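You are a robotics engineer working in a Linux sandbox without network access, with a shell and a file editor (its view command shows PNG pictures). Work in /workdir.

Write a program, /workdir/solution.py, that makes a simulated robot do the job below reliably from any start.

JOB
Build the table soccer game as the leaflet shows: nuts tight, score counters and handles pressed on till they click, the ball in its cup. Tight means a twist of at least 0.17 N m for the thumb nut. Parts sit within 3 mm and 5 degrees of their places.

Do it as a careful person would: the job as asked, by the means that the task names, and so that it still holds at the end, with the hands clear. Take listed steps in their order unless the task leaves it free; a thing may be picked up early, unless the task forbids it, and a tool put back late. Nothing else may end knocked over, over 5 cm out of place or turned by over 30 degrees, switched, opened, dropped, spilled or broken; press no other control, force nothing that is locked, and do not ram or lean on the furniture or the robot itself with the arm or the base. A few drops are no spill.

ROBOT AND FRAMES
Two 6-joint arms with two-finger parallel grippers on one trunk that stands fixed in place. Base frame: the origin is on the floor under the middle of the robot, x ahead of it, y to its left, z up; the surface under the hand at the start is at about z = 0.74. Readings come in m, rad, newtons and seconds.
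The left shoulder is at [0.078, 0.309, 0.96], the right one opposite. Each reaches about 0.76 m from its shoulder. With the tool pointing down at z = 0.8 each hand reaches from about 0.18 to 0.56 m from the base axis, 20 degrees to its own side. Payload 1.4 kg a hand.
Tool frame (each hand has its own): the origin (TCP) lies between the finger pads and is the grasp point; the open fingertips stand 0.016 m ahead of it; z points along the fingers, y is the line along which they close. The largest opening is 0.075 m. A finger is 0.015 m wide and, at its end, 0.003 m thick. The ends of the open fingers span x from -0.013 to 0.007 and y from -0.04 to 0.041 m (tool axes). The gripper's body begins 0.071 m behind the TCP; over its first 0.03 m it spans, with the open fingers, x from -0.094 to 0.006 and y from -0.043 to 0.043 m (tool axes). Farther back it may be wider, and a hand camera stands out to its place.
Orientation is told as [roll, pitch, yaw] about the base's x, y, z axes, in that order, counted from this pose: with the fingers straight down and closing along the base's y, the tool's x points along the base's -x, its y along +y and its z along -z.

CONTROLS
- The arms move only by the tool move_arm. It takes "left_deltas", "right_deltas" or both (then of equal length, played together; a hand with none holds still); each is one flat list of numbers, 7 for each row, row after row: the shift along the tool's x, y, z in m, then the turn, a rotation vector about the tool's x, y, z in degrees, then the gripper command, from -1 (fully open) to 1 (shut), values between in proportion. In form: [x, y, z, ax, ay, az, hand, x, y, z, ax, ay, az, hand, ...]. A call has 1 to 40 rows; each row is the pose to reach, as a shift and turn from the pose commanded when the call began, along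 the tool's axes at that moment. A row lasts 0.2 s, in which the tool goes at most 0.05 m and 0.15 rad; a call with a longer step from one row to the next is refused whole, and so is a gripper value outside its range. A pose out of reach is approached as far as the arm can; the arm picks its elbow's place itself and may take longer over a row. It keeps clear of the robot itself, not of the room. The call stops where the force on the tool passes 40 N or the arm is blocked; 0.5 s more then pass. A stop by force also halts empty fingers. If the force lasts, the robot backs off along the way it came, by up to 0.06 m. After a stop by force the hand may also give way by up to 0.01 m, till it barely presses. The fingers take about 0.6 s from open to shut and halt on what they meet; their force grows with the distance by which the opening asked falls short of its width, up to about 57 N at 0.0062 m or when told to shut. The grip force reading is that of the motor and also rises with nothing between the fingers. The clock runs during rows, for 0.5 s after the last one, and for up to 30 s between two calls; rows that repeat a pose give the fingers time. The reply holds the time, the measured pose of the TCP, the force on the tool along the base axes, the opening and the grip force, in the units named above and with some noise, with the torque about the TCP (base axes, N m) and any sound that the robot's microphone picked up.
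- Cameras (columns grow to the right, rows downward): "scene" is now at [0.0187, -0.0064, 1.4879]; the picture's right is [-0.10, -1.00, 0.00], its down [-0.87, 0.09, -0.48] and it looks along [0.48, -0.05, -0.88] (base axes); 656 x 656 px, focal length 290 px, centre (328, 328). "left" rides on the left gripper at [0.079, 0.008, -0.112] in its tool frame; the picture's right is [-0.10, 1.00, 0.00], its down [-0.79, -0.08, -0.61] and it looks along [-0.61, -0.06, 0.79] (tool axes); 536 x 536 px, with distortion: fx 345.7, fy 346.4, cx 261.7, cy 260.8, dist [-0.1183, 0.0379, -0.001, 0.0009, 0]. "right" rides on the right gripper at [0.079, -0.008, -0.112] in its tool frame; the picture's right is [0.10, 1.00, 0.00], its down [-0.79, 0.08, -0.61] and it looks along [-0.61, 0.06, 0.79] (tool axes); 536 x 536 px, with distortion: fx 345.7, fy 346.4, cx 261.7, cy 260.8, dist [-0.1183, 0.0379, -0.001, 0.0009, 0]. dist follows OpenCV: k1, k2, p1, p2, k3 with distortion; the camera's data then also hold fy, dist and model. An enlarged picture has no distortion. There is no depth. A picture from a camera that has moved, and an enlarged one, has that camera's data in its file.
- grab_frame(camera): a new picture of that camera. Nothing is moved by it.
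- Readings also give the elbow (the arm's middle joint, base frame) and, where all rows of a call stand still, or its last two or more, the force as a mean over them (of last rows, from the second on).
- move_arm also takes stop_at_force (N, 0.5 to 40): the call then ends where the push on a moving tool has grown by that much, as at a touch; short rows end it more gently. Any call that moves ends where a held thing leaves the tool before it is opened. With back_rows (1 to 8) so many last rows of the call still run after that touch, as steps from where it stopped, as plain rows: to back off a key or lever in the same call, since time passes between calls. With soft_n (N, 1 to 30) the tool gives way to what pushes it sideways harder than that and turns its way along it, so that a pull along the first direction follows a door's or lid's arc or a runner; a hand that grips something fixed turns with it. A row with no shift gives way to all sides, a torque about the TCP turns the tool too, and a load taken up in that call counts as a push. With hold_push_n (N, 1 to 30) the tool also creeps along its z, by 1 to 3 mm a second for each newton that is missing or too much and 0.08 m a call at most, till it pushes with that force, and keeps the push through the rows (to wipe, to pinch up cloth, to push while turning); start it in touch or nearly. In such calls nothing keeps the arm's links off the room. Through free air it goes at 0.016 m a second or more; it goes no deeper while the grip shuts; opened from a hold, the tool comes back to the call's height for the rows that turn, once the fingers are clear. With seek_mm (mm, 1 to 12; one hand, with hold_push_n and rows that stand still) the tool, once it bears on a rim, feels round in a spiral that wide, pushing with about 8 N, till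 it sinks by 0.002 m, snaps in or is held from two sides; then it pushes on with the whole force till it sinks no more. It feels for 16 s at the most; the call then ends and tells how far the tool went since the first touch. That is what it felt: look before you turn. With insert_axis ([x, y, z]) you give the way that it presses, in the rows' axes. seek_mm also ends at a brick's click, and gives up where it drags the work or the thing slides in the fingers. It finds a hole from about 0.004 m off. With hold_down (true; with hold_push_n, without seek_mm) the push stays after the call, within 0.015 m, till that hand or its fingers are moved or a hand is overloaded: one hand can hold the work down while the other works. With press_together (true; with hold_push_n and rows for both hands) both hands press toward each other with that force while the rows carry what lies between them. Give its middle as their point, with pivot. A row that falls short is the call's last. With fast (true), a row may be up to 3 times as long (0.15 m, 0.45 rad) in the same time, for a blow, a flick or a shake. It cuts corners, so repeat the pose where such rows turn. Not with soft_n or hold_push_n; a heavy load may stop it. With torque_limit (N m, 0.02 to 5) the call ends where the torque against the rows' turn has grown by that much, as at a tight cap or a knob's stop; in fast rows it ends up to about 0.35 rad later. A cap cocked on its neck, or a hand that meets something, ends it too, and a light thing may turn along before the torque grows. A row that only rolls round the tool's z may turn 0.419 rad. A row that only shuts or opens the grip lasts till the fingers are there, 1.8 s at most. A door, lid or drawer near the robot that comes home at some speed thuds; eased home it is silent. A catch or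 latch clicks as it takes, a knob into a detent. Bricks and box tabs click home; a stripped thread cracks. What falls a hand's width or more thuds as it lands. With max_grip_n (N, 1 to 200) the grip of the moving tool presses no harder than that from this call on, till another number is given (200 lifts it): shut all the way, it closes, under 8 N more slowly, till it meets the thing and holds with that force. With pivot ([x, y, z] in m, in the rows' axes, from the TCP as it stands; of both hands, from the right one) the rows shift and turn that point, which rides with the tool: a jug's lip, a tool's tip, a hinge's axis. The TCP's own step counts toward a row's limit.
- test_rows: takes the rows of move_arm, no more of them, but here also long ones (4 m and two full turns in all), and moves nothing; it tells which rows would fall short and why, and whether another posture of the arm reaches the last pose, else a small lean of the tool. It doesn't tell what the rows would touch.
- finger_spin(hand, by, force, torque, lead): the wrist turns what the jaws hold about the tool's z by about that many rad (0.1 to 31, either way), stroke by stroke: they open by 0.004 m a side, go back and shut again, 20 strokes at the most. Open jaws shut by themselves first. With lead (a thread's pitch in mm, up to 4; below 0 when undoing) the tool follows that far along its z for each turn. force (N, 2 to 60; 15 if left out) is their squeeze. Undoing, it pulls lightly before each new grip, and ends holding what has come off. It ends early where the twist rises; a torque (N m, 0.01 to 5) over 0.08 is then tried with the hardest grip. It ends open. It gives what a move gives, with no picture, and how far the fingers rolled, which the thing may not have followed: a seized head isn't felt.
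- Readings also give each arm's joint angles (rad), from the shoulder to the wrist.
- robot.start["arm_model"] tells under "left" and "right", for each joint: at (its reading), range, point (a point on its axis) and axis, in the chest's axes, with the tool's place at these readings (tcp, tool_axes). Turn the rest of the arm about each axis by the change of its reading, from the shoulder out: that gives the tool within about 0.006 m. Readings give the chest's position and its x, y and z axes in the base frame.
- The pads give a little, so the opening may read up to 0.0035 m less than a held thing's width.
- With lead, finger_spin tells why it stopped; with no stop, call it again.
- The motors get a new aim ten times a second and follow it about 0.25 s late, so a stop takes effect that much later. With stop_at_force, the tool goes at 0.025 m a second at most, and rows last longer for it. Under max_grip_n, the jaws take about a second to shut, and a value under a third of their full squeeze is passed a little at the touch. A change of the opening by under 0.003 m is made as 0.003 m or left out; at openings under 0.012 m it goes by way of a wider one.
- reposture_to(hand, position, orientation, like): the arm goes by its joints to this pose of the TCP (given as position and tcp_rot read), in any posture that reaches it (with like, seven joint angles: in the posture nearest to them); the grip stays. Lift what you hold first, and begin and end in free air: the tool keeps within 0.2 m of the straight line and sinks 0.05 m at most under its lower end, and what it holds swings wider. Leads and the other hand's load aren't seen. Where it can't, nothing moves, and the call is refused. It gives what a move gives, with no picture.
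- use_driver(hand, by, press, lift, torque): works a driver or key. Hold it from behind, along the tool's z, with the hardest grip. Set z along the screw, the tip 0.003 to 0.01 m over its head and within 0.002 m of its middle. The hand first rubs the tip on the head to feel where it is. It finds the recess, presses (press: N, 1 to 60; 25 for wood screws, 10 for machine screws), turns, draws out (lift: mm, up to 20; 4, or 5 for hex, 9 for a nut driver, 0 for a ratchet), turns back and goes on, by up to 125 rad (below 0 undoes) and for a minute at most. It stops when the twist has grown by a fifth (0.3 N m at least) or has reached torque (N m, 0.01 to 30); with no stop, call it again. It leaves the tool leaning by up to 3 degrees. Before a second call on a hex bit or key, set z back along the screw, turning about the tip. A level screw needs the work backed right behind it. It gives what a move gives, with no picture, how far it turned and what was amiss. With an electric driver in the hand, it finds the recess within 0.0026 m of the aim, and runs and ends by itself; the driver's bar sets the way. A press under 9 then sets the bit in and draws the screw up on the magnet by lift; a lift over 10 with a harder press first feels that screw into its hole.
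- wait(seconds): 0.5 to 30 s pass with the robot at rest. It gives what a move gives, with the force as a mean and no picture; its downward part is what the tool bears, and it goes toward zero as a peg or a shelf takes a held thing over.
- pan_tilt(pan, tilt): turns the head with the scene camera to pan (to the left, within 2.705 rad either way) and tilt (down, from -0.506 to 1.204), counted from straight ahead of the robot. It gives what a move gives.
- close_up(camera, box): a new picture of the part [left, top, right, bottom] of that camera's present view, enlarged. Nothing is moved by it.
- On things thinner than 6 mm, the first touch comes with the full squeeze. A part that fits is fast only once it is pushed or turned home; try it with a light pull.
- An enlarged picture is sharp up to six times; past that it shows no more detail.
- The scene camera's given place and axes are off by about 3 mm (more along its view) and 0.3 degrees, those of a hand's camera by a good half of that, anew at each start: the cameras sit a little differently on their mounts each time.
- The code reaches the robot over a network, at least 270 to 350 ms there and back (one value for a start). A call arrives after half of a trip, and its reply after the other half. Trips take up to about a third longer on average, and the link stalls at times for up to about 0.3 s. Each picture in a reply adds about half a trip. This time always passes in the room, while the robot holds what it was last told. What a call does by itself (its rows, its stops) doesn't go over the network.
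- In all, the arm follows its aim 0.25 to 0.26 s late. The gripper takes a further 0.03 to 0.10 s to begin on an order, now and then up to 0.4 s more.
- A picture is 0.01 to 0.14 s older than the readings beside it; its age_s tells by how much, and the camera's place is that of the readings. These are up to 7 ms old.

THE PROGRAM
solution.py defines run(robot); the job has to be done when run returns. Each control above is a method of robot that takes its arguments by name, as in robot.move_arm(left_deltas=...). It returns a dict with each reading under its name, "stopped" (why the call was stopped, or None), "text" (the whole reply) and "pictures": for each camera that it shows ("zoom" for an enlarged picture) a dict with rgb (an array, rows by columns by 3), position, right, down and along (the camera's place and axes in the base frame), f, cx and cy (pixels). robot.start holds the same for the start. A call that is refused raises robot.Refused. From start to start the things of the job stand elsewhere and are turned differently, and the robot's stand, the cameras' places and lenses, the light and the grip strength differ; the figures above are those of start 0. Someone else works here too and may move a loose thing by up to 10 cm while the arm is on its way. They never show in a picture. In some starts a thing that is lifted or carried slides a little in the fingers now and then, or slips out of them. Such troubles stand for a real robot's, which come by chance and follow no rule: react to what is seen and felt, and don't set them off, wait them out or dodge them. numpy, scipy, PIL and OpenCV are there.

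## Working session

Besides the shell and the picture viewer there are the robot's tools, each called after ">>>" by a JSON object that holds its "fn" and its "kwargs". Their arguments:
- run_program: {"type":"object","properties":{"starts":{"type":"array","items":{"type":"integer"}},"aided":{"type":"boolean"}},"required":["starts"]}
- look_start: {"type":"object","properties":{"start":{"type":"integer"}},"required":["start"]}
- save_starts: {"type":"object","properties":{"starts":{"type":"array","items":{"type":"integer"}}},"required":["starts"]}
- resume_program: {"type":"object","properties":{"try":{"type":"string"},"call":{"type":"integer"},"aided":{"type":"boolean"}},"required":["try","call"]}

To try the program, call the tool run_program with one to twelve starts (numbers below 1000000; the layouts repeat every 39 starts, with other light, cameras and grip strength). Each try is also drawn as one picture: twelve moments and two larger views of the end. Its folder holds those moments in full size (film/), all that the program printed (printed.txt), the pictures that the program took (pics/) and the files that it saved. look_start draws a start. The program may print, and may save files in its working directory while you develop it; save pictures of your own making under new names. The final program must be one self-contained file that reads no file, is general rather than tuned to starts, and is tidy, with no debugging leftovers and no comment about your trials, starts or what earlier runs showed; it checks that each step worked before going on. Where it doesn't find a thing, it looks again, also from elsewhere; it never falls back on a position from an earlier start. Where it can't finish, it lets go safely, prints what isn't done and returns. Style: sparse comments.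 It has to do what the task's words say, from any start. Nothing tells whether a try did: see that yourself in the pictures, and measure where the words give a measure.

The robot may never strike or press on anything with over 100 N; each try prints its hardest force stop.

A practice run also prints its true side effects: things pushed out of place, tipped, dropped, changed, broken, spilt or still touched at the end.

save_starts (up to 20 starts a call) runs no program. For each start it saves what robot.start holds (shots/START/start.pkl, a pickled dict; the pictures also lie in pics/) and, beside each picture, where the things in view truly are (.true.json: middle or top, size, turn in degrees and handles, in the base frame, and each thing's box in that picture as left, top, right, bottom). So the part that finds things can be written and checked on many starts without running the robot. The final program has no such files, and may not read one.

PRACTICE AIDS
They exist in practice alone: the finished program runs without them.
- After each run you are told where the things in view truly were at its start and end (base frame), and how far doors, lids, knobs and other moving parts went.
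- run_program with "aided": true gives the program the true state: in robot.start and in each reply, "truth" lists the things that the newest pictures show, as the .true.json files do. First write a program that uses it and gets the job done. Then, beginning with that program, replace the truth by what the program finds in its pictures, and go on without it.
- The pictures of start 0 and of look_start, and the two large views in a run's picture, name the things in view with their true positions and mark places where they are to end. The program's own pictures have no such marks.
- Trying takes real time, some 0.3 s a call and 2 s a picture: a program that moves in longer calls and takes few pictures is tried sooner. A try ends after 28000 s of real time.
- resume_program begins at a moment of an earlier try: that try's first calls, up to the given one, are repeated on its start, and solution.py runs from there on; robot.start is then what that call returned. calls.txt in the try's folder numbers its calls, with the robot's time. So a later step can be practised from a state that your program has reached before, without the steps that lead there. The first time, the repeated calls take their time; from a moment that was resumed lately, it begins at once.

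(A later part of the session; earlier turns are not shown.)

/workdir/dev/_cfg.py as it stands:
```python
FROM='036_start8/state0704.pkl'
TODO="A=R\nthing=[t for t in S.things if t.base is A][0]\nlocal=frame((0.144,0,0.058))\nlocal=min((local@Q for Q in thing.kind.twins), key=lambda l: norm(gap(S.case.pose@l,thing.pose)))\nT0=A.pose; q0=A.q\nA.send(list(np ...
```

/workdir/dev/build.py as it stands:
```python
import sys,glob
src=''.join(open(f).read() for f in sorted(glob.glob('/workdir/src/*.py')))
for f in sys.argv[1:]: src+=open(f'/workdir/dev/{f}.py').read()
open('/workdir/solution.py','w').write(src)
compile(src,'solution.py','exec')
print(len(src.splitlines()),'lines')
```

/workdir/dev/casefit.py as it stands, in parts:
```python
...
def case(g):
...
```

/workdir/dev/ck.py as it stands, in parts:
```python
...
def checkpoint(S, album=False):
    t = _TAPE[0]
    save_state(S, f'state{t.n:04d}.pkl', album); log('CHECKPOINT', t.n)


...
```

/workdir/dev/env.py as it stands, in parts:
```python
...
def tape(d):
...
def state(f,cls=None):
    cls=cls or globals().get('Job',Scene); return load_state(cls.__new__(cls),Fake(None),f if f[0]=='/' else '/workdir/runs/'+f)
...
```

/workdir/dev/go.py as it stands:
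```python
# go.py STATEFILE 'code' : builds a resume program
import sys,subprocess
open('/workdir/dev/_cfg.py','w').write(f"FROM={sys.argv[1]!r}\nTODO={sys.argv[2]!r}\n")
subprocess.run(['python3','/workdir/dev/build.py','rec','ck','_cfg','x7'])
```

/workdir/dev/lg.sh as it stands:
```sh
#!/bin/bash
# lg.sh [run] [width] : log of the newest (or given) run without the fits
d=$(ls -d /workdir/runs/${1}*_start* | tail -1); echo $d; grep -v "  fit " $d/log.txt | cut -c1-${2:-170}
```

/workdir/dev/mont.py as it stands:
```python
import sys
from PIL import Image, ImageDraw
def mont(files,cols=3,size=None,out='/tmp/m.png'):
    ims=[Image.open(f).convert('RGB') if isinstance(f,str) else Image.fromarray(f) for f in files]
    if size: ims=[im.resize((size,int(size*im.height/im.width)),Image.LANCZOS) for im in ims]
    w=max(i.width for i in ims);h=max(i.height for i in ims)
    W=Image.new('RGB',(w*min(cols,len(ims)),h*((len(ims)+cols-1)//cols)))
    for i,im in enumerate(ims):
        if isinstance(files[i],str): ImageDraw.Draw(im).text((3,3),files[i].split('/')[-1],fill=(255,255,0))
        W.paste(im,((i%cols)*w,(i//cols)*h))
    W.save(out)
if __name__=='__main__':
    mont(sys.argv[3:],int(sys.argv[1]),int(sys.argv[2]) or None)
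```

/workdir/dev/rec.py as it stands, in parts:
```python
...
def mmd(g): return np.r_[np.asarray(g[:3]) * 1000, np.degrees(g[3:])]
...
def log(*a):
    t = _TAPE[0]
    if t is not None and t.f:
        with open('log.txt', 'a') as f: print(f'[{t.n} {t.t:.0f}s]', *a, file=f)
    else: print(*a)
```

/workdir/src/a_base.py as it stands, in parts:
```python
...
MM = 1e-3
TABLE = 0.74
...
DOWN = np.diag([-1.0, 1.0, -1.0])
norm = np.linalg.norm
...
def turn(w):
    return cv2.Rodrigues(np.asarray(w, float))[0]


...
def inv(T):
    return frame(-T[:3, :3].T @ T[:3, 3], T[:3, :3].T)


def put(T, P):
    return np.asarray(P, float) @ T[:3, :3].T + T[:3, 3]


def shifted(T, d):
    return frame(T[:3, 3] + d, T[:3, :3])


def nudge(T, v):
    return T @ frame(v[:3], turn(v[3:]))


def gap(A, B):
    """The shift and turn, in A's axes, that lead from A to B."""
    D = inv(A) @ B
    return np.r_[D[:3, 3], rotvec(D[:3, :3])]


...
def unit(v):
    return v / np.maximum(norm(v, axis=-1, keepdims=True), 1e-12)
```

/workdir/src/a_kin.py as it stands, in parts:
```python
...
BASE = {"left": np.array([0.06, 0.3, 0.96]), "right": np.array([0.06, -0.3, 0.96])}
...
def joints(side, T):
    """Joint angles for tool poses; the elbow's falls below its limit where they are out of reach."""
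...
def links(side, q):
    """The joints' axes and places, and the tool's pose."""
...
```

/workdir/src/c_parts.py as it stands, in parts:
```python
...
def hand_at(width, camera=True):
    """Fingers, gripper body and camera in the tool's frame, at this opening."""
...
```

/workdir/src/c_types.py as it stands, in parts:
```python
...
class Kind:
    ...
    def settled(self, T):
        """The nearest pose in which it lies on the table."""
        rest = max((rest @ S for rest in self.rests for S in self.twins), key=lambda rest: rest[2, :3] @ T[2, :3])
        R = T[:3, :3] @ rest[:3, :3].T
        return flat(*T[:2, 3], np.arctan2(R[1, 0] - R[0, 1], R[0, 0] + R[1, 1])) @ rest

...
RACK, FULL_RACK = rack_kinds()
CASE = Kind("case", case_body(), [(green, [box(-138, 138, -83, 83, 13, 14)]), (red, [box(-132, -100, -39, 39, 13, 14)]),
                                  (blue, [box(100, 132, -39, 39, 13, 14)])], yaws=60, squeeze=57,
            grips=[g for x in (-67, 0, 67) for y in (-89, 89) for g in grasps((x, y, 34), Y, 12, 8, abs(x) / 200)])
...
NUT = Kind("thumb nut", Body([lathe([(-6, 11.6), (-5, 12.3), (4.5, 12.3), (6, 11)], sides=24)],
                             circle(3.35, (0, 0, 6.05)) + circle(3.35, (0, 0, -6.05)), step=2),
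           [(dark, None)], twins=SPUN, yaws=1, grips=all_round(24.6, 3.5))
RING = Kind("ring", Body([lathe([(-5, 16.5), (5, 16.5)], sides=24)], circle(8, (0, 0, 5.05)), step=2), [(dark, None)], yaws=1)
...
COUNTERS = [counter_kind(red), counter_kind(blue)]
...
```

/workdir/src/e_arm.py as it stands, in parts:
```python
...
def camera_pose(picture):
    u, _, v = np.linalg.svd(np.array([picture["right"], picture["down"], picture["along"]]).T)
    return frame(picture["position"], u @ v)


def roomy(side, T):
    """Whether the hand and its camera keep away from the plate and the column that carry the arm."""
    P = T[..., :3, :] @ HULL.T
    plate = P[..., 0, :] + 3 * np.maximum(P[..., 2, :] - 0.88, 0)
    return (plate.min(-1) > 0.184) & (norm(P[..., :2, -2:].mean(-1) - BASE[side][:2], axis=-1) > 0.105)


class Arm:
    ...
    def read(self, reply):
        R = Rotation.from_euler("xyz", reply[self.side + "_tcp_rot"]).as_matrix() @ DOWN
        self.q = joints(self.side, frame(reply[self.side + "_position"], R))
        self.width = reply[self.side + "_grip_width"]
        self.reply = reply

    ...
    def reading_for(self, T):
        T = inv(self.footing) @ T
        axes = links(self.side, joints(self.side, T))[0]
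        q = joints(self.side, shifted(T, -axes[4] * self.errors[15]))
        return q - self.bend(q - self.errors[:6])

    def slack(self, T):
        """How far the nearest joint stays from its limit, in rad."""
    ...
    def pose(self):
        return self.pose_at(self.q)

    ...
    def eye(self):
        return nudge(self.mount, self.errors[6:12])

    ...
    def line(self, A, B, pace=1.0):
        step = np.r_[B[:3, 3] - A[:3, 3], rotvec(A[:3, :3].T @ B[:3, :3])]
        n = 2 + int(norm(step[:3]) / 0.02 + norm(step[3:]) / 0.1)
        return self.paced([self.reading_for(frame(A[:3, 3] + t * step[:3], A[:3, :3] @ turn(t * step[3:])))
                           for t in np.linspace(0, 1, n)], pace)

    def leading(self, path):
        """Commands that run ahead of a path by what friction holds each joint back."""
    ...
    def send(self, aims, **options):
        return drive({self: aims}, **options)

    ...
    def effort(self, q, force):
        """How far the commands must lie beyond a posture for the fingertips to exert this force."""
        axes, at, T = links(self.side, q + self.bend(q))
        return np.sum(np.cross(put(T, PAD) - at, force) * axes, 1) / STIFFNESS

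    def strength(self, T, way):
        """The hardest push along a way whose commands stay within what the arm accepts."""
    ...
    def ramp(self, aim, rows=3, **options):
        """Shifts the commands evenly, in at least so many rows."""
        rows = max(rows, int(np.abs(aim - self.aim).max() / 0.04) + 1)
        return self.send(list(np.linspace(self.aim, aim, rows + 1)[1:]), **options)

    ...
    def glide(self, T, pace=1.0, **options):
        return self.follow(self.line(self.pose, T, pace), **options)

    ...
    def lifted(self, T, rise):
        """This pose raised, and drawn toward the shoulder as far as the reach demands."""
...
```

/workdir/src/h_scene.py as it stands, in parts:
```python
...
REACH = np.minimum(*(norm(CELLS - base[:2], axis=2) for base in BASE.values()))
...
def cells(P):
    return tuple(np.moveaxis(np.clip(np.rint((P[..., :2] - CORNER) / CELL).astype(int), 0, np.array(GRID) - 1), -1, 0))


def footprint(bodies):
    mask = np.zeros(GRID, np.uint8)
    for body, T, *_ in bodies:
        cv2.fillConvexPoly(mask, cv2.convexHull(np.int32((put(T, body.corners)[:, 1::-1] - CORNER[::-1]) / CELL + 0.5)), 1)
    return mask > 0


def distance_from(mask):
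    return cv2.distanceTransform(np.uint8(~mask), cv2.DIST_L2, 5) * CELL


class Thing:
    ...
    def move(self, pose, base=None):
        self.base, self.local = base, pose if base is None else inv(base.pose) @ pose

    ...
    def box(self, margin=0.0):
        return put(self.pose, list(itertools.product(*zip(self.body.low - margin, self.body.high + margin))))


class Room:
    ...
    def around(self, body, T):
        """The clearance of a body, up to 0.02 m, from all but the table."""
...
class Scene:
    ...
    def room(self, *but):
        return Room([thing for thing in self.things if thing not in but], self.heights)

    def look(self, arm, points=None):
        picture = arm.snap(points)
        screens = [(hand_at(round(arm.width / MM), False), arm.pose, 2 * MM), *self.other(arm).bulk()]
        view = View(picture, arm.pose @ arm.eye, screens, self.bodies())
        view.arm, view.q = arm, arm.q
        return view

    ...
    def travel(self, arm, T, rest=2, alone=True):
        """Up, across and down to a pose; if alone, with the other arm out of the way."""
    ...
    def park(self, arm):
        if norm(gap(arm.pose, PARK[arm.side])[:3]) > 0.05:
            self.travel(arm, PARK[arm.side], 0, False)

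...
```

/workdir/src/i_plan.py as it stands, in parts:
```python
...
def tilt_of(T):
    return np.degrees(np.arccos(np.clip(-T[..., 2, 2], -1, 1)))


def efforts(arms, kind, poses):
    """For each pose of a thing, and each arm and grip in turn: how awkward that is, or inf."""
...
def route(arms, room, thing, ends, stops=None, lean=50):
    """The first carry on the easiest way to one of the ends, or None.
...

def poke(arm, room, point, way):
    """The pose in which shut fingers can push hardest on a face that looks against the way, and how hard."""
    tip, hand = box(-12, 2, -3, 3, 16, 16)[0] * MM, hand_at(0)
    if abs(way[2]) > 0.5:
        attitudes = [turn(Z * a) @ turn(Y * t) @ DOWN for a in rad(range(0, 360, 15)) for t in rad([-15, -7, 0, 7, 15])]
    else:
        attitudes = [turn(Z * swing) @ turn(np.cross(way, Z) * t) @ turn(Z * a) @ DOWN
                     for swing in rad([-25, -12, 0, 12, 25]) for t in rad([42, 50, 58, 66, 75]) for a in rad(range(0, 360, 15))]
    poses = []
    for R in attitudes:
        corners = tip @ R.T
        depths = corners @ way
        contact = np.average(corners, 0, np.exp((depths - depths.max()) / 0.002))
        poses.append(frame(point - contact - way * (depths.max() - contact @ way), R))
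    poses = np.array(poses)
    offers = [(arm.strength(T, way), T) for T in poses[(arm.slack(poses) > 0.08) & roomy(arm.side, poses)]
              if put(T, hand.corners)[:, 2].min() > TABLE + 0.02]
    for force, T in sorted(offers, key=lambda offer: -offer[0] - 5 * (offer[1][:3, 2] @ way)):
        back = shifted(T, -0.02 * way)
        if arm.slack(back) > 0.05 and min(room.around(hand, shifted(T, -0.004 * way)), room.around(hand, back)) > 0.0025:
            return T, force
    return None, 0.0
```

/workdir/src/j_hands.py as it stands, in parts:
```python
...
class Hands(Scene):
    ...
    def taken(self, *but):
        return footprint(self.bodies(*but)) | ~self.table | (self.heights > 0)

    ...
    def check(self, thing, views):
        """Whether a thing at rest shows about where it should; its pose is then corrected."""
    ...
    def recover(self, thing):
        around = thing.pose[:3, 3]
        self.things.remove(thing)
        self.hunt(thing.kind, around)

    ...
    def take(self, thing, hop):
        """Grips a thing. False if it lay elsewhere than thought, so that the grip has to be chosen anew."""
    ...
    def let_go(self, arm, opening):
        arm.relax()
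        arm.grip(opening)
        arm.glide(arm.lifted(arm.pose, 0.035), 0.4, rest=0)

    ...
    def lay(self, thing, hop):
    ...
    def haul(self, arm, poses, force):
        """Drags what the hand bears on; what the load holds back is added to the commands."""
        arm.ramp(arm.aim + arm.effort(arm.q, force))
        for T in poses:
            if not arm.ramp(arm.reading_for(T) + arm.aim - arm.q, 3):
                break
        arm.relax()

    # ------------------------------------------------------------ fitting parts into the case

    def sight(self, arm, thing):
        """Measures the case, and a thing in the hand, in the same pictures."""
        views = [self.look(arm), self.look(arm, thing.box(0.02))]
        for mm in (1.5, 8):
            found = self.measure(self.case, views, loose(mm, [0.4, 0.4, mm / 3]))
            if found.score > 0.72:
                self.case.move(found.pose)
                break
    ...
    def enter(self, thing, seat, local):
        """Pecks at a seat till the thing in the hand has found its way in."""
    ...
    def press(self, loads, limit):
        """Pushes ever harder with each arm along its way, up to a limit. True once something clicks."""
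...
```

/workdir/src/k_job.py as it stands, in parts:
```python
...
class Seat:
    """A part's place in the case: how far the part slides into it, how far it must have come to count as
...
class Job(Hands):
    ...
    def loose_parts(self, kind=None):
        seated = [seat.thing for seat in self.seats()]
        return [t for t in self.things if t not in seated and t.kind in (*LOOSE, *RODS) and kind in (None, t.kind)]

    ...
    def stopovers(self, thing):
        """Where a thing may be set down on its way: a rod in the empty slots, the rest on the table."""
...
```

View /workdir/runs/037_start8/film.png

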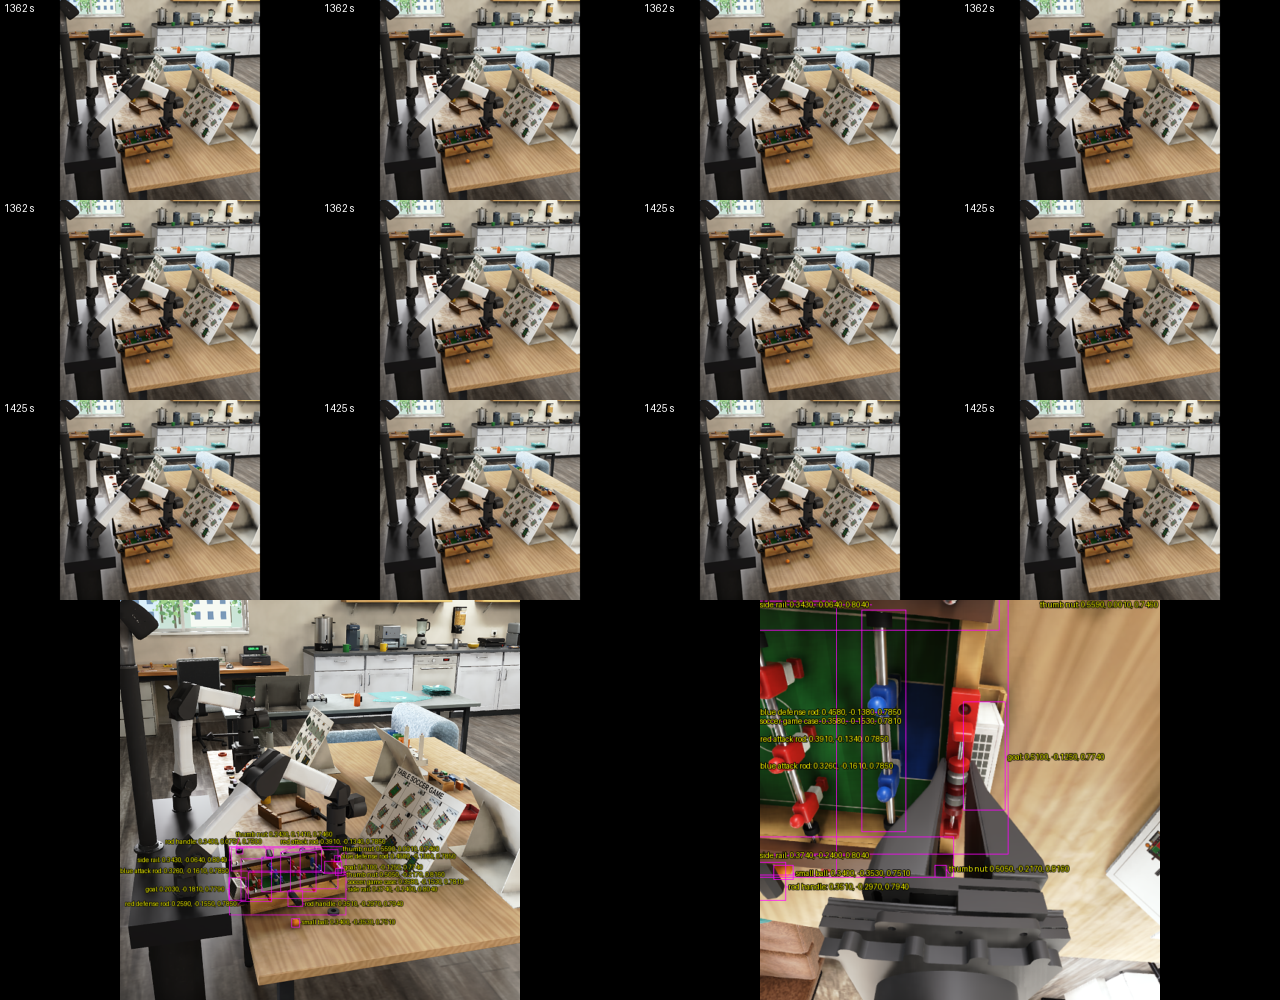

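```bash
cd /workdir && python3 - <<'E'
import re
p='src/i_plan.py'; s=open(p).read()
i=s.index('def poke(')
s=s[:i]+'''def touching(point, way, attitudes):
    """The poses, with these attitudes, in which the tip of the shut fingers meets a face that looks against the way."""
    corners = box(-12, 2, -3, 3, 16, 16)[0] * MM @ np.transpose(attitudes, (0, 2, 1))
    depths = corners @ way
    deepest = depths.max(1, keepdims=True)
    weights = np.exp((depths - deepest) / 0.002)
    contact = np.sum(corners * weights[..., None], 1) / weights.sum(1, keepdims=True)
    poses = np.tile(np.eye(4), (len(attitudes), 1, 1))
    poses[:, :3, :3], poses[:, :3, 3] = attitudes, point - contact - way * (deepest - contact @ way[:, None])
    return poses


def leaning(toward, swings, tilts):
    """Attitudes of the tool that point down and toward a level direction, at every roll."""
    return [turn(Z * swing) @ turn(np.cross(toward, Z) * tilt) @ turn(Z * roll) @ DOWN
            for tilt in rad(tilts) for swing in rad(swings) for roll in rad(range(0, 360, 15))]


def underside(poses, body):
    return (poses[:, 2, :3] @ body.corners.T).min(1) + poses[:, 2, 3] - TABLE


def poke(arm, room, point, way):
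    """The pose in which shut fingers can push hardest on a face that looks against the way, and how hard."""
    hand = hand_at(0)
    if abs(way[2]) > 0.5:
        attitudes = leaning(X, range(0, 360, 60), (1, 8, 15))
    else:
        attitudes = leaning(way, (-25, -12, 0, 12, 25), (42, 50, 58, 66, 75))
    poses = touching(point, way, attitudes)
    poses = poses[(arm.slack(poses) > 0.08) & roomy(arm.side, poses) & (underside(poses, hand) > 0.02)]
    for force, T in sorted(((arm.strength(T, way), T) for T in poses), key=lambda offer: -offer[0] - 5 * (offer[1][:3, 2] @ way)):
        back = shifted(T, -0.02 * way)
        if arm.slack(back) > 0.05 and min(room.around(hand, shifted(T, -0.004 * way)), room.around(hand, back)) > 0.0025:
            return T, force
    return None, 0.0


def tow(arms, room, thing, fixed, taken):
    """A way to drag a thing under shut fingers to where it is easier to grip: the arm, its pose and the shift.

    The thing keeps off the fixed cells, and if it can off the taken ones.
    """
    kind, T, hand = thing.kind, thing.kind.settled(thing.pose), hand_at(0)
    shifts = np.array([turn(Z * a)[:, 0] * far for a in rad(range(0, 360, 12)) for far in np.arange(0.03, 0.22, 0.02)])
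    ends = np.array([shifted(T, d) for d in shifts])
    swept = cells(put(T, kind.body.p[::max(len(kind.body.p) // 80, 1)]) + np.linspace(0.15, 1, 12)[:, None, None, None] * shifts[:, None])
    clear = distance_from(taken)[swept].min(2)
    beyond = np.maximum(REACH[cells(ends[:, :3, 3])] - 0.52, 0)
    costs = np.minimum(efforts(arms, kind, ends).min(1), 5) + 15 * beyond + 6 * norm(shifts, axis=1)
    costs += 50 * np.maximum(0.03 - clear[-1], 0) + 6 * np.mean(clear < 0.004, 0) + 100 * fixed[swept].any((0, 2))
    long = kind.body.high * np.eye(3)[kind.body.high.argmax()]
    middle = put(T, (kind.body.low + kind.body.high) / 2)
    middle[2] = put(T, kind.body.corners)[:, 2].max()
    offers = []
    for arm, share in itertools.product(arms, (0, -0.4, 0.4, -0.8, 0.8) if long.max() > 0.025 else (0,)):
        point = middle + T[:3, :3] @ long * share * [1, 1, 0]
        poses = touching(point, -Z, leaning(unit((point - BASE[arm.side]) * [1, 1, 0]), (-30, -15, 0, 15, 30), range(15, 68, 6)))
        for W in poses[(arm.slack(poses) > 0.03) & (underside(poses, hand) > middle[2] - TABLE - 0.003)]:
            offers.append((1.5 * abs(share) + tilt_of(W) / 40 + 0.03 / arm.slack(W), arm, W))
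    offers = (offer for offer in sorted(offers, key=lambda offer: offer[0]) if room.around(hand, offer[2]) > 0.004)
    best = 50, None
    for extra, arm, W in itertools.islice(offers, 60):
        for i in np.argsort(costs)[:40]:
            end = shifted(W, shifts[i])
            if costs[i] + extra < best[0] and arm.slack(end) > 0.05 and roomy(arm.side, end) and all(
                    room.around(hand, shifted(W, shifts[i] * t)) > 0.003 for t in (1, 0.75, 0.5, 0.25)):
                best = costs[i] + extra, (arm, W, shifts[i])
    return best[1]

'''
open(p,'w').write(s)
p='src/j_hands.py'; s=open(p).read()
s=s.replace('''    # ------------------------------------------------------------ fitting parts into the case
''','''    def fetch(self, thing):
        """Drags a thing that no hand can grip where it lies."""
        fixed = footprint([(t.body, t.pose) for t in self.things if t.kind in (CASE, RACK, RING)]) | (distance_from(self.table) > 0.02)
        plan = tow(self.arms, self.room(thing), thing, fixed, self.taken(thing))
        if plan is None:
            return False
        (arm, W, shift), planned = plan, thing.pose
        log("tow", thing.kind.name, arm.side, W[:3, 3] * 1000, tilt_of(W).round(), shift * 1000)
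        arm.opening = 0
        self.travel(arm, arm.lifted(W, 0.03))
        self.check(thing, [self.look(arm, thing.box(0.02))])
        W = shifted(W, (thing.pose - planned)[:3, 3])
        arm.glide(shifted(W, -Z * MM), 0.2, free=False)
        log("  touch", mmd(gap(W, arm.pose)))
        self.look(arm, thing.box(0.02))
        path = arm.line(W, shifted(W, shift), 0.2)
        aims = [aim + arm.effort(q, 2 * unit(shift) - 5 * Z) for aim, q in zip(arm.leading(path), path)]
        arm.ramp(aims[0], 6)
        arm.send(aims + aims[-1:])
        log("  towed", mmd(gap(shifted(W, shift), arm.pose)), arm.reply[arm.side + "_contact_force"])
        thing.move(shifted(thing.pose, (arm.pose - W)[:3, 3] * [1, 1, 0]))
        self.look(arm, thing.box(0.02))
        self.let_go(arm, 0)
        self.recover(thing)
        return True

    # ------------------------------------------------------------ fitting parts into the case
''')
open(p,'w').write(s)
E
cd dev; OMP_NUM_THREADS=1 python3 - <<'E'
from env import *
S=state('034_start8/state0636.pkl')
for t in S.things:
  if t.base is None and t.kind in (NUT,*COUNTERS):
    t0=time.time()
    fixed = footprint([(t.body, t.pose) for t in S.things if t.kind in (CASE, RACK, RING)]) | (distance_from(S.table) > 0.02)
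    p=tow(S.arms,S.room(t),t,fixed,S.taken(t))
    print(t.kind.name,t.pose[:2,3]*1000,efforts(S.arms,t.kind,t.pose[None]).min(),p and (p[0].side,p[1][:3,3]*1000,tilt_of(p[1]),p[2]*1000,np.degrees(p[0].reading_for(p[1]))),time.time()-t0)
E
```

```text
thumb nut [562.89  -0.89] 0.58629304 ('left', array([558.55,  -5.46, 769.05]), np.float64(14.999999999999996), array([-48.91,  10.4 ,   0.  ]), array([-26.84,  68.75,  47.76,  49.23,  -1.3 , 103.83])) 0.753368616104126
thumb nut [245.54 142.17] 7.992261e-05 ('left', array([243.6 , 145.91, 768.26]), np.float64(14.999999999999996), array([30.,  0.,  0.]), array([-35.56,  13.82, 144.42,  10.52,  -8.82,  -6.66])) 0.6712856292724609
red score counter [542.32  52.01] 0.24661076 ('left', array([543.51,  69.93, 770.25]), np.float64(14.999999999999996), array([-21.63,  66.57,   0.  ]), array([-30.44,  56.77,  70.74,  38.3 ,   0.9 , -87.86])) 2.042952060699463
thumb nut [640.44 243.72] 0.57709324 ('left', array([638.86, 249.67, 768.73]), np.float64(14.999999999999996), array([-63.95,  28.47,   0.  ]), array([ -9.5 ,  69.19,  46.81,  49.82,   0.93, -93.82])) 0.7708215713500977
blue score counter [629.79  59.16] 1.4925097 ('left', array([641.83,  71.32, 771.4 ]), np.float64(21.0), array([-86.99,  96.61,   0.  ]), array([ -25.51,   74.75,   37.58,   47.34,    1.03, -107.85])) 1.863922119140625
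```

```bash
cd /workdir && cat > /tmp/code.py <<'E'
S.park(R); S.park(L)
kind=COUNTERS[1]
S.fetch(S.loose_parts(kind)[0]); checkpoint(S)
seat=Seat("counter", kind, (144,0,54), 0, 8, 3.5, lean=25)
for _ in range(8):
    thing=S.loose_parts(kind)[0]
    ends = CASE.settled(S.case.pose) @ seat.local @ np.array(kind.twins)
    hop=route(S.arms,S.room(thing),thing,(ends,np.zeros(len(ends))),S.stopovers(thing)[1],seat.lean)
    log('width',hop.width,hop.openings,hop.pose[2,:3])
    if S.take(thing,hop):
        if hop.stop<0: break
        S.lay(thing,hop); checkpoint(S)
A=hop.arm
local = min((seat.local @ Q for Q in kind.twins), key=lambda local: norm(gap(S.case.pose @ local, hop.pose)))
S.travel(A, A.lifted(S.case.pose @ local @ inv(thing.local), seat.depth + 0.012))
S.enter(thing,seat,local)
checkpoint(S)
log(S.press({A:-Z},24))
S.sight(A,thing); log(mmd(gap(S.case.pose@local,thing.pose)))
thing.move(thing.pose,S.case); S.let_go(A,.03); S.look(A)
checkpoint(S)
E
python3 dev/go.py 034_start8/state0636.pkl "$(cat /tmp/code.py)"
```

```text
2025 lines
```

>>> {"fn": "resume_program", "kwargs": {"try": "034_start8", "call": 636}}

```text
start 8: the program ran to its end; ended at 1493 s after 96 calls; force stops 0; side effects: none; picture: runs/038_start8/film.png
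truly, at the start (base frame, m): soccer game case middle [0.468, -0.149, 0.781], turned -88.0 degrees; red defense rod middle [0.456, 0.432, 0.776], turned -137.0 degrees; blue attack rod middle [0.484, 0.347, 0.776], turned -137.0 degrees; red attack rod middle [0.442, 0.475, 0.776], turned -137.0 degrees; blue defense rod middle [0.47, 0.39, 0.776], turned -137.0 degrees; goal middle [0.253, -0.159, 0.76], turned 83.0 degrees; side rail middle [0.435, 0.175, 0.746], turned -106.0 degrees; goal middle [0.528, -0.34, 0.76], turned 35.0 degrees; side rail middle [0.45, -0.435, 0.746], turned 83.0 degrees; small ball middle [0.34, -0.353, 0.751], turned -102.0 degrees; rod handle middle [0.285, 0.057, 0.75], turned -159.0 degrees; thumb nut middle [0.559, 0.001, 0.746], turned -71.0 degrees; rod handle middle [0.34, 0.075, 0.75], turned 0.0 degrees; thumb nut middle [0.344, -0.001, 0.746], turned -173.0 degrees; rod handle middle [0.404, 0.043, 0.75], turned -163.0 degrees; thumb nut middle [0.243, 0.141, 0.746], turned 106.0 degrees
truly, at the end (base frame, m): soccer game case middle [0.358, -0.153, 0.781], turned -80.0 degrees; red defense rod middle [0.259, -0.155, 0.785], turned -170.0 degrees; blue attack rod middle [0.326, -0.161, 0.785], turned 10.0 degrees; red attack rod middle [0.391, -0.134, 0.785], turned 8.0 degrees; blue defense rod middle [0.458, -0.138, 0.785], turned 21.0 degrees; goal middle [0.203, -0.181, 0.779], turned 100.0 degrees; side rail middle [0.374, -0.24, 0.804], turned 100.0 degrees; goal middle [0.51, -0.125, 0.774], turned -79.0 degrees; side rail middle [0.343, -0.064, 0.804], turned 100.0 degrees; small ball middle [0.34, -0.353, 0.751], turned -102.0 degrees; rod handle middle [0.351, -0.297, 0.794], turned 11.0 degrees; thumb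 nut middle [0.559, 0.001, 0.746], turned -71.0 degrees; rod handle middle [0.34, 0.075, 0.75], turned 0.0 degrees; thumb nut middle [0.505, -0.217, 0.816], turned 7.0 degrees; rod handle middle [0.404, 0.043, 0.75], turned -163.0 degrees; thumb nut middle [0.243, 0.141, 0.746], turned 106.0 degrees
```

```bash
cd /workdir && sh dev/lg.sh "" 200; ls runs/038_start8/pics/*.png | head -8
```

```text
/workdir/runs/038_start8
[638 1294s] tow blue score counter left [641.83  71.32 771.4 ] 21.0 [-86.99  96.61   0.  ]
[641 1305s]   touch [-1.72 -0.2  -0.05  0.12  0.03  0.1 ]
[644 1315s]   towed [-4.94 -5.    4.87  0.89 -1.12  0.05] [2.9, -3.5, 2.9]
[650 1322s] found blue score counter [549.45 139.06] 47 0.64
[650 1322s] CHECKPOINT 650
[650 1322s] route blue score counter 3 hops 12.6 left 6 checks [415. 210.] tilts 7.0 7.0
[650 1322s] width 0.0237 [0.04, 0.04] [-1.  0.  0.]
[655 1335s]   hover [ 3.46 -2.63  5.88  1.45  1.26  0.14]
[657 1340s]   hover [ 3.32  1.41  5.21  0.51  0.89 -0.03]
[659 1344s]   hover [-5.29  2.8  -8.1  -0.14 -0.75 -0.15]
[661 1349s]   hover [ -5.22   1.8  -10.8    0.05  -1.07   0.13]
[663 1353s]   hover [ 5.03 -2.49  8.55  0.29  0.75  0.25]
[665 1358s]   hover [-2.    2.23 -4.42 -0.02 -0.47 -0.06]
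[666 1361s]   at grasp [ 0.59  1.46  3.52  0.37  0.52 -0.19]
[668 1362s]   width 22.4 23.7 [-2.07  2.61 -1.71 -0.05 -0.38 -0.12]
[671 1371s]   laid [-0.85  1.35  1.32  0.1   0.15  0.19]
[674 1376s] CHECKPOINT 674
[674 1376s] route blue score counter 2 hops 10.3 left 4 checks [340. 180.] tilts 38.0 32.0
[674 1376s] width 0.0708 [0.075, 0.075] [-0.34  0.    0.94]
[679 1388s]   hover [ 3.63 -1.49  1.21  0.77  0.91 -0.27]
[681 1392s]   hover [-0.1   1.4  -0.48  0.97  0.44 -0.15]
[683 1396s]   hover [ 1.66  0.92  1.    0.27  0.51 -0.32]
[685 1400s]   hover [ 0.02  0.63  0.92  0.56  0.57 -0.22]
[686 1403s]   at grasp [ 0.5  -1.16 -0.51  0.82  1.22 -0.74]
[688 1405s]   width 71.0 70.8 [-0.06 -0.67 -0.21  0.77  1.11 -0.64]
[691 1414s]   laid [ 1.41  1.74  1.51  0.74 -0.38  0.12]
[694 1418s] CHECKPOINT 694
[694 1418s] route blue score counter 1 hops 2.2 right 2 checks [ 505.09 -128.42] tilts 7.0 7.0
[694 1418s] width 0.013800000000000002 [0.03, 0.03] [0. 0. 1.]
[700 1437s]   hover [ 0.98  1.11 -1.75 -0.15 -0.2   0.3 ]
[701 1440s]   at grasp [ 0.92  1.88 -1.54 -0.05 -0.2   0.25]
[703 1442s]   width 13.0 13.8 [ 0.69  3.33  1.14 -0.19 -0.15  0.37]
[710 1458s]   peck 0 sunk -10.5 track [ 1.61  0.14 11.63] off [-1.79  2.83 18.51  0.33  0.58 -0.08]
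[713 1464s]   peck 1 sunk 3.3 track [-0.61  0.16 -3.11] off [ 0.88 -0.1   4.74 -0.18 -0.39 -0.2 ]
[716 1470s]   peck 2 sunk 5.2 track [-0.54  0.26 -4.78] off [ 0.58 -0.14  2.75 -0.22  0.18  0.25]
[716 1470s] CHECKPOINT 716
[717 1472s]   press 2.0 [(array([ 0.49, -0.35,  0.11]), [1.1, 0.4, 3.0])] 
[718 1474s]   press 4.0 [(array([ 0.58, -1.14, -0.3 ]), [1.8, 0.4, 4.6])] 
[719 1476s]   press 6.0 [(array([ 0.48, -1.44, -0.71]), [2.2, -0.4, 5.6])] 
[720 1477s]   press 8.0 [(array([ 0.39, -1.74, -1.31]), [1.3, 0.4, 8.4])] 
[721 1479s]   press 10.0 [(array([ 0.1 , -1.63, -1.79]), [-1.8, 0.3, 8.4])] 
[722 1480s]   press 12.0 [(array([ 0.1 , -1.83, -2.19]), [-0.5, -0.1, 10.9])] 
[723 1482s]   press 14.0 [(array([ 0.2 , -1.93, -2.71]), [2.1, -0.4, 14.2])] 
[724 1484s]   press 16.0 [(array([-0.39, -1.13, -3.31]), [0.4, -1.0, 16.4])] 
[725 1485s] heard snap
[725 1485s]   press 18.0 [(array([ 0.19, -2.24, -4.11]), [2.3, 0.7, 17.9])] s: [[1.0, 0.0, 0.0003], [0.0, 1.0, -0.0001], [-0.0003, 0.0001, 1.0]]
heard: snap
[726 1487s] True
[728 1487s] [ 0.31 -0.44  1.47 -0.56  0.08  0.17]
[732 1492s] CHECKPOINT 732
runs/038_start8/pics/703_zoom.png
runs/038_start8/pics/707_zoom.png
runs/038_start8/pics/709_zoom.png
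runs/038_start8/pics/712_zoom.png
runs/038_start8/pics/717_zoom.png
runs/038_start8/pics/719_zoom.png
runs/038_start8/pics/722_zoom.png
runs/038_start8/pics/724_zoom.png
```

```bash
cd /workdir/dev && OMP_NUM_THREADS=1 python3 - <<'E'
from env import *
S=state('038_start8/state0650.pkl'); A=S.left
T=tape('/workdir/runs/038_start8')
aim=A.aim
for i,(n,k,r) in enumerate(T):
    if i<=14 or i>34: continue
    if n=='move_arm' and 'left_deltas' in k:
        d=np.reshape(k['left_deltas'],(-1,7)); T0=links('left',aim)[2]
        aims=np.array([joints('left',nudge(T0,np.r_[x[:3],rad(x[3:6])])) for x in d]); aim=aims[-1]
        A.read(r)
        print(636+i,len(d),'q',np.degrees(A.q),'lag',np.degrees(aim-A.q))
        if 636+i in(658,662):
            print(np.degrees(aims-aim)[:,:4].T)
    if n=='close_up':
        q=joints('left', camera_pose(r['pictures']['zoom']) @ inv(A.mount)); print('     drift',np.degrees(q-A.q))
print(np.degrees(A.friction))
E
```

```text
651 23 q [-17.67  71.72  26.61  76.43  -3.35 -23.03] lag [ 0.22 -0.21  1.8  -1.89 -0.24  0.42]
     drift [ 0.04  0.32 -0.6   0.3   0.03 -0.1 ]
653 4 q [-17.43  75.3   27.26  72.34  -3.4  -22.87] lag [ 0.36  0.87  0.84 -0.36 -0.58  0.21]
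654 17 q [-17.36  81.8   18.09  76.52  -3.84 -23.11] lag [ 0.32 -2.86  2.92 -1.96  0.61  0.46]
     drift [ 0.07  2.2  -4.35  2.38 -0.   -0.11]
656 16 q [-17.16  80.2   21.38  74.45  -3.13 -23.18] lag [ 0.14  3.24 -7.16  3.59  0.41  0.6 ]
     drift [ 0.07  0.02 -0.09 -0.01 -0.   -0.06]
658 17 q [-17.29  81.35  15.64  77.52  -3.2  -22.88] lag [ 0.13  1.   -1.25  0.38  0.52  0.42]
[[ 0.15  0.15  0.15  0.15 -0.82 -1.15 -1.25 -1.25 -0.52 -0.36 -0.21 -0.09  0.    0.    0.    0.    0.  ]
 [-1.23 -0.95 -0.64 -1.42 -4.08 -4.62 -4.76 -4.76 -1.84 -1.42 -1.02 -0.64 -0.31 -0.05  0.    0.    0.  ]
 [ 5.36  3.13  0.65  0.45  1.24  1.71  1.86  1.86  0.86  0.64  0.43  0.24  0.09 -0.    0.    0.    0.  ]
 [-2.2  -0.48  1.44  2.1   0.3  -0.45 -0.68 -0.68  0.13  0.15  0.15  0.15  0.13  0.05  0.    0.    0.  ]]
     drift [ 0.07  0.96 -1.91  0.88 -0.02 -0.12]
660 14 q [-17.36  79.04  19.75  75.52  -3.31 -23.09] lag [ 0.17 -0.91  2.42 -1.46  0.64  0.55]
     drift [ 0.08  0.16 -0.32  0.18 -0.06 -0.13]
662 16 q [-17.58  76.19  30.36  69.24  -2.85 -22.98] lag [ 0.39  0.5   0.32 -0.41  0.32  0.43]
[[-0.5  -0.68 -0.89 -1.09 -1.21 -1.21 -1.21 -0.52 -0.36 -0.21 -0.09 -0.    0.    0.    0.    0.  ]
 [ 1.04  0.09 -0.96 -2.   -2.61 -2.8  -2.8  -0.81 -0.59 -0.38 -0.19 -0.05  0.    0.    0.    0.  ]
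 [-9.9  -7.86 -5.59 -3.36 -2.04 -1.63 -1.63 -1.35 -1.08 -0.82 -0.57 -0.33 -0.08  0.    0.    0.  ]
 [ 6.18  5.1   3.91  2.74  2.05  1.84  1.84  1.54  1.24  0.95  0.67  0.39  0.1   0.    0.    0.  ]]
     drift [ 0.09  0.08 -0.18  0.14 -0.05 -0.11]
664 17 q [-17.25  78.44  22.51  73.73  -3.14 -23.04] lag [ 0.22 -0.68  0.87 -0.63  0.52  0.46]
     drift [ 0.06  0.78 -1.56  0.81 -0.02 -0.06]
666 7 q [-17.22  82.35  19.92  73.51  -3.1  -23.  ] lag [ 0.19 -4.59  6.83 -4.09  0.37  0.42]
667 1 q [-17.31  79.73  23.88  71.17  -2.97 -22.99] lag [ 0.18  0.33 -0.55  0.28  0.05  0.2 ]
668 1 q [-17.2   79.6   24.2   70.97  -3.1  -23.04] lag [ 0.08  0.46 -0.87  0.49  0.18  0.25]
669 28 q [-10.8   33.01 109.23  34.96   5.84  57.28] lag [-0.08  0.64  0.42 -0.34  0.43  0.28]
     drift [-0.16  0.06 -0.06  0.02 -0.02  0.13]
[[ 0.25  0.76  0.33  0.38  0.34  0.43]
 [-0.31 -0.99 -0.62 -0.16 -0.44 -0.37]]
```

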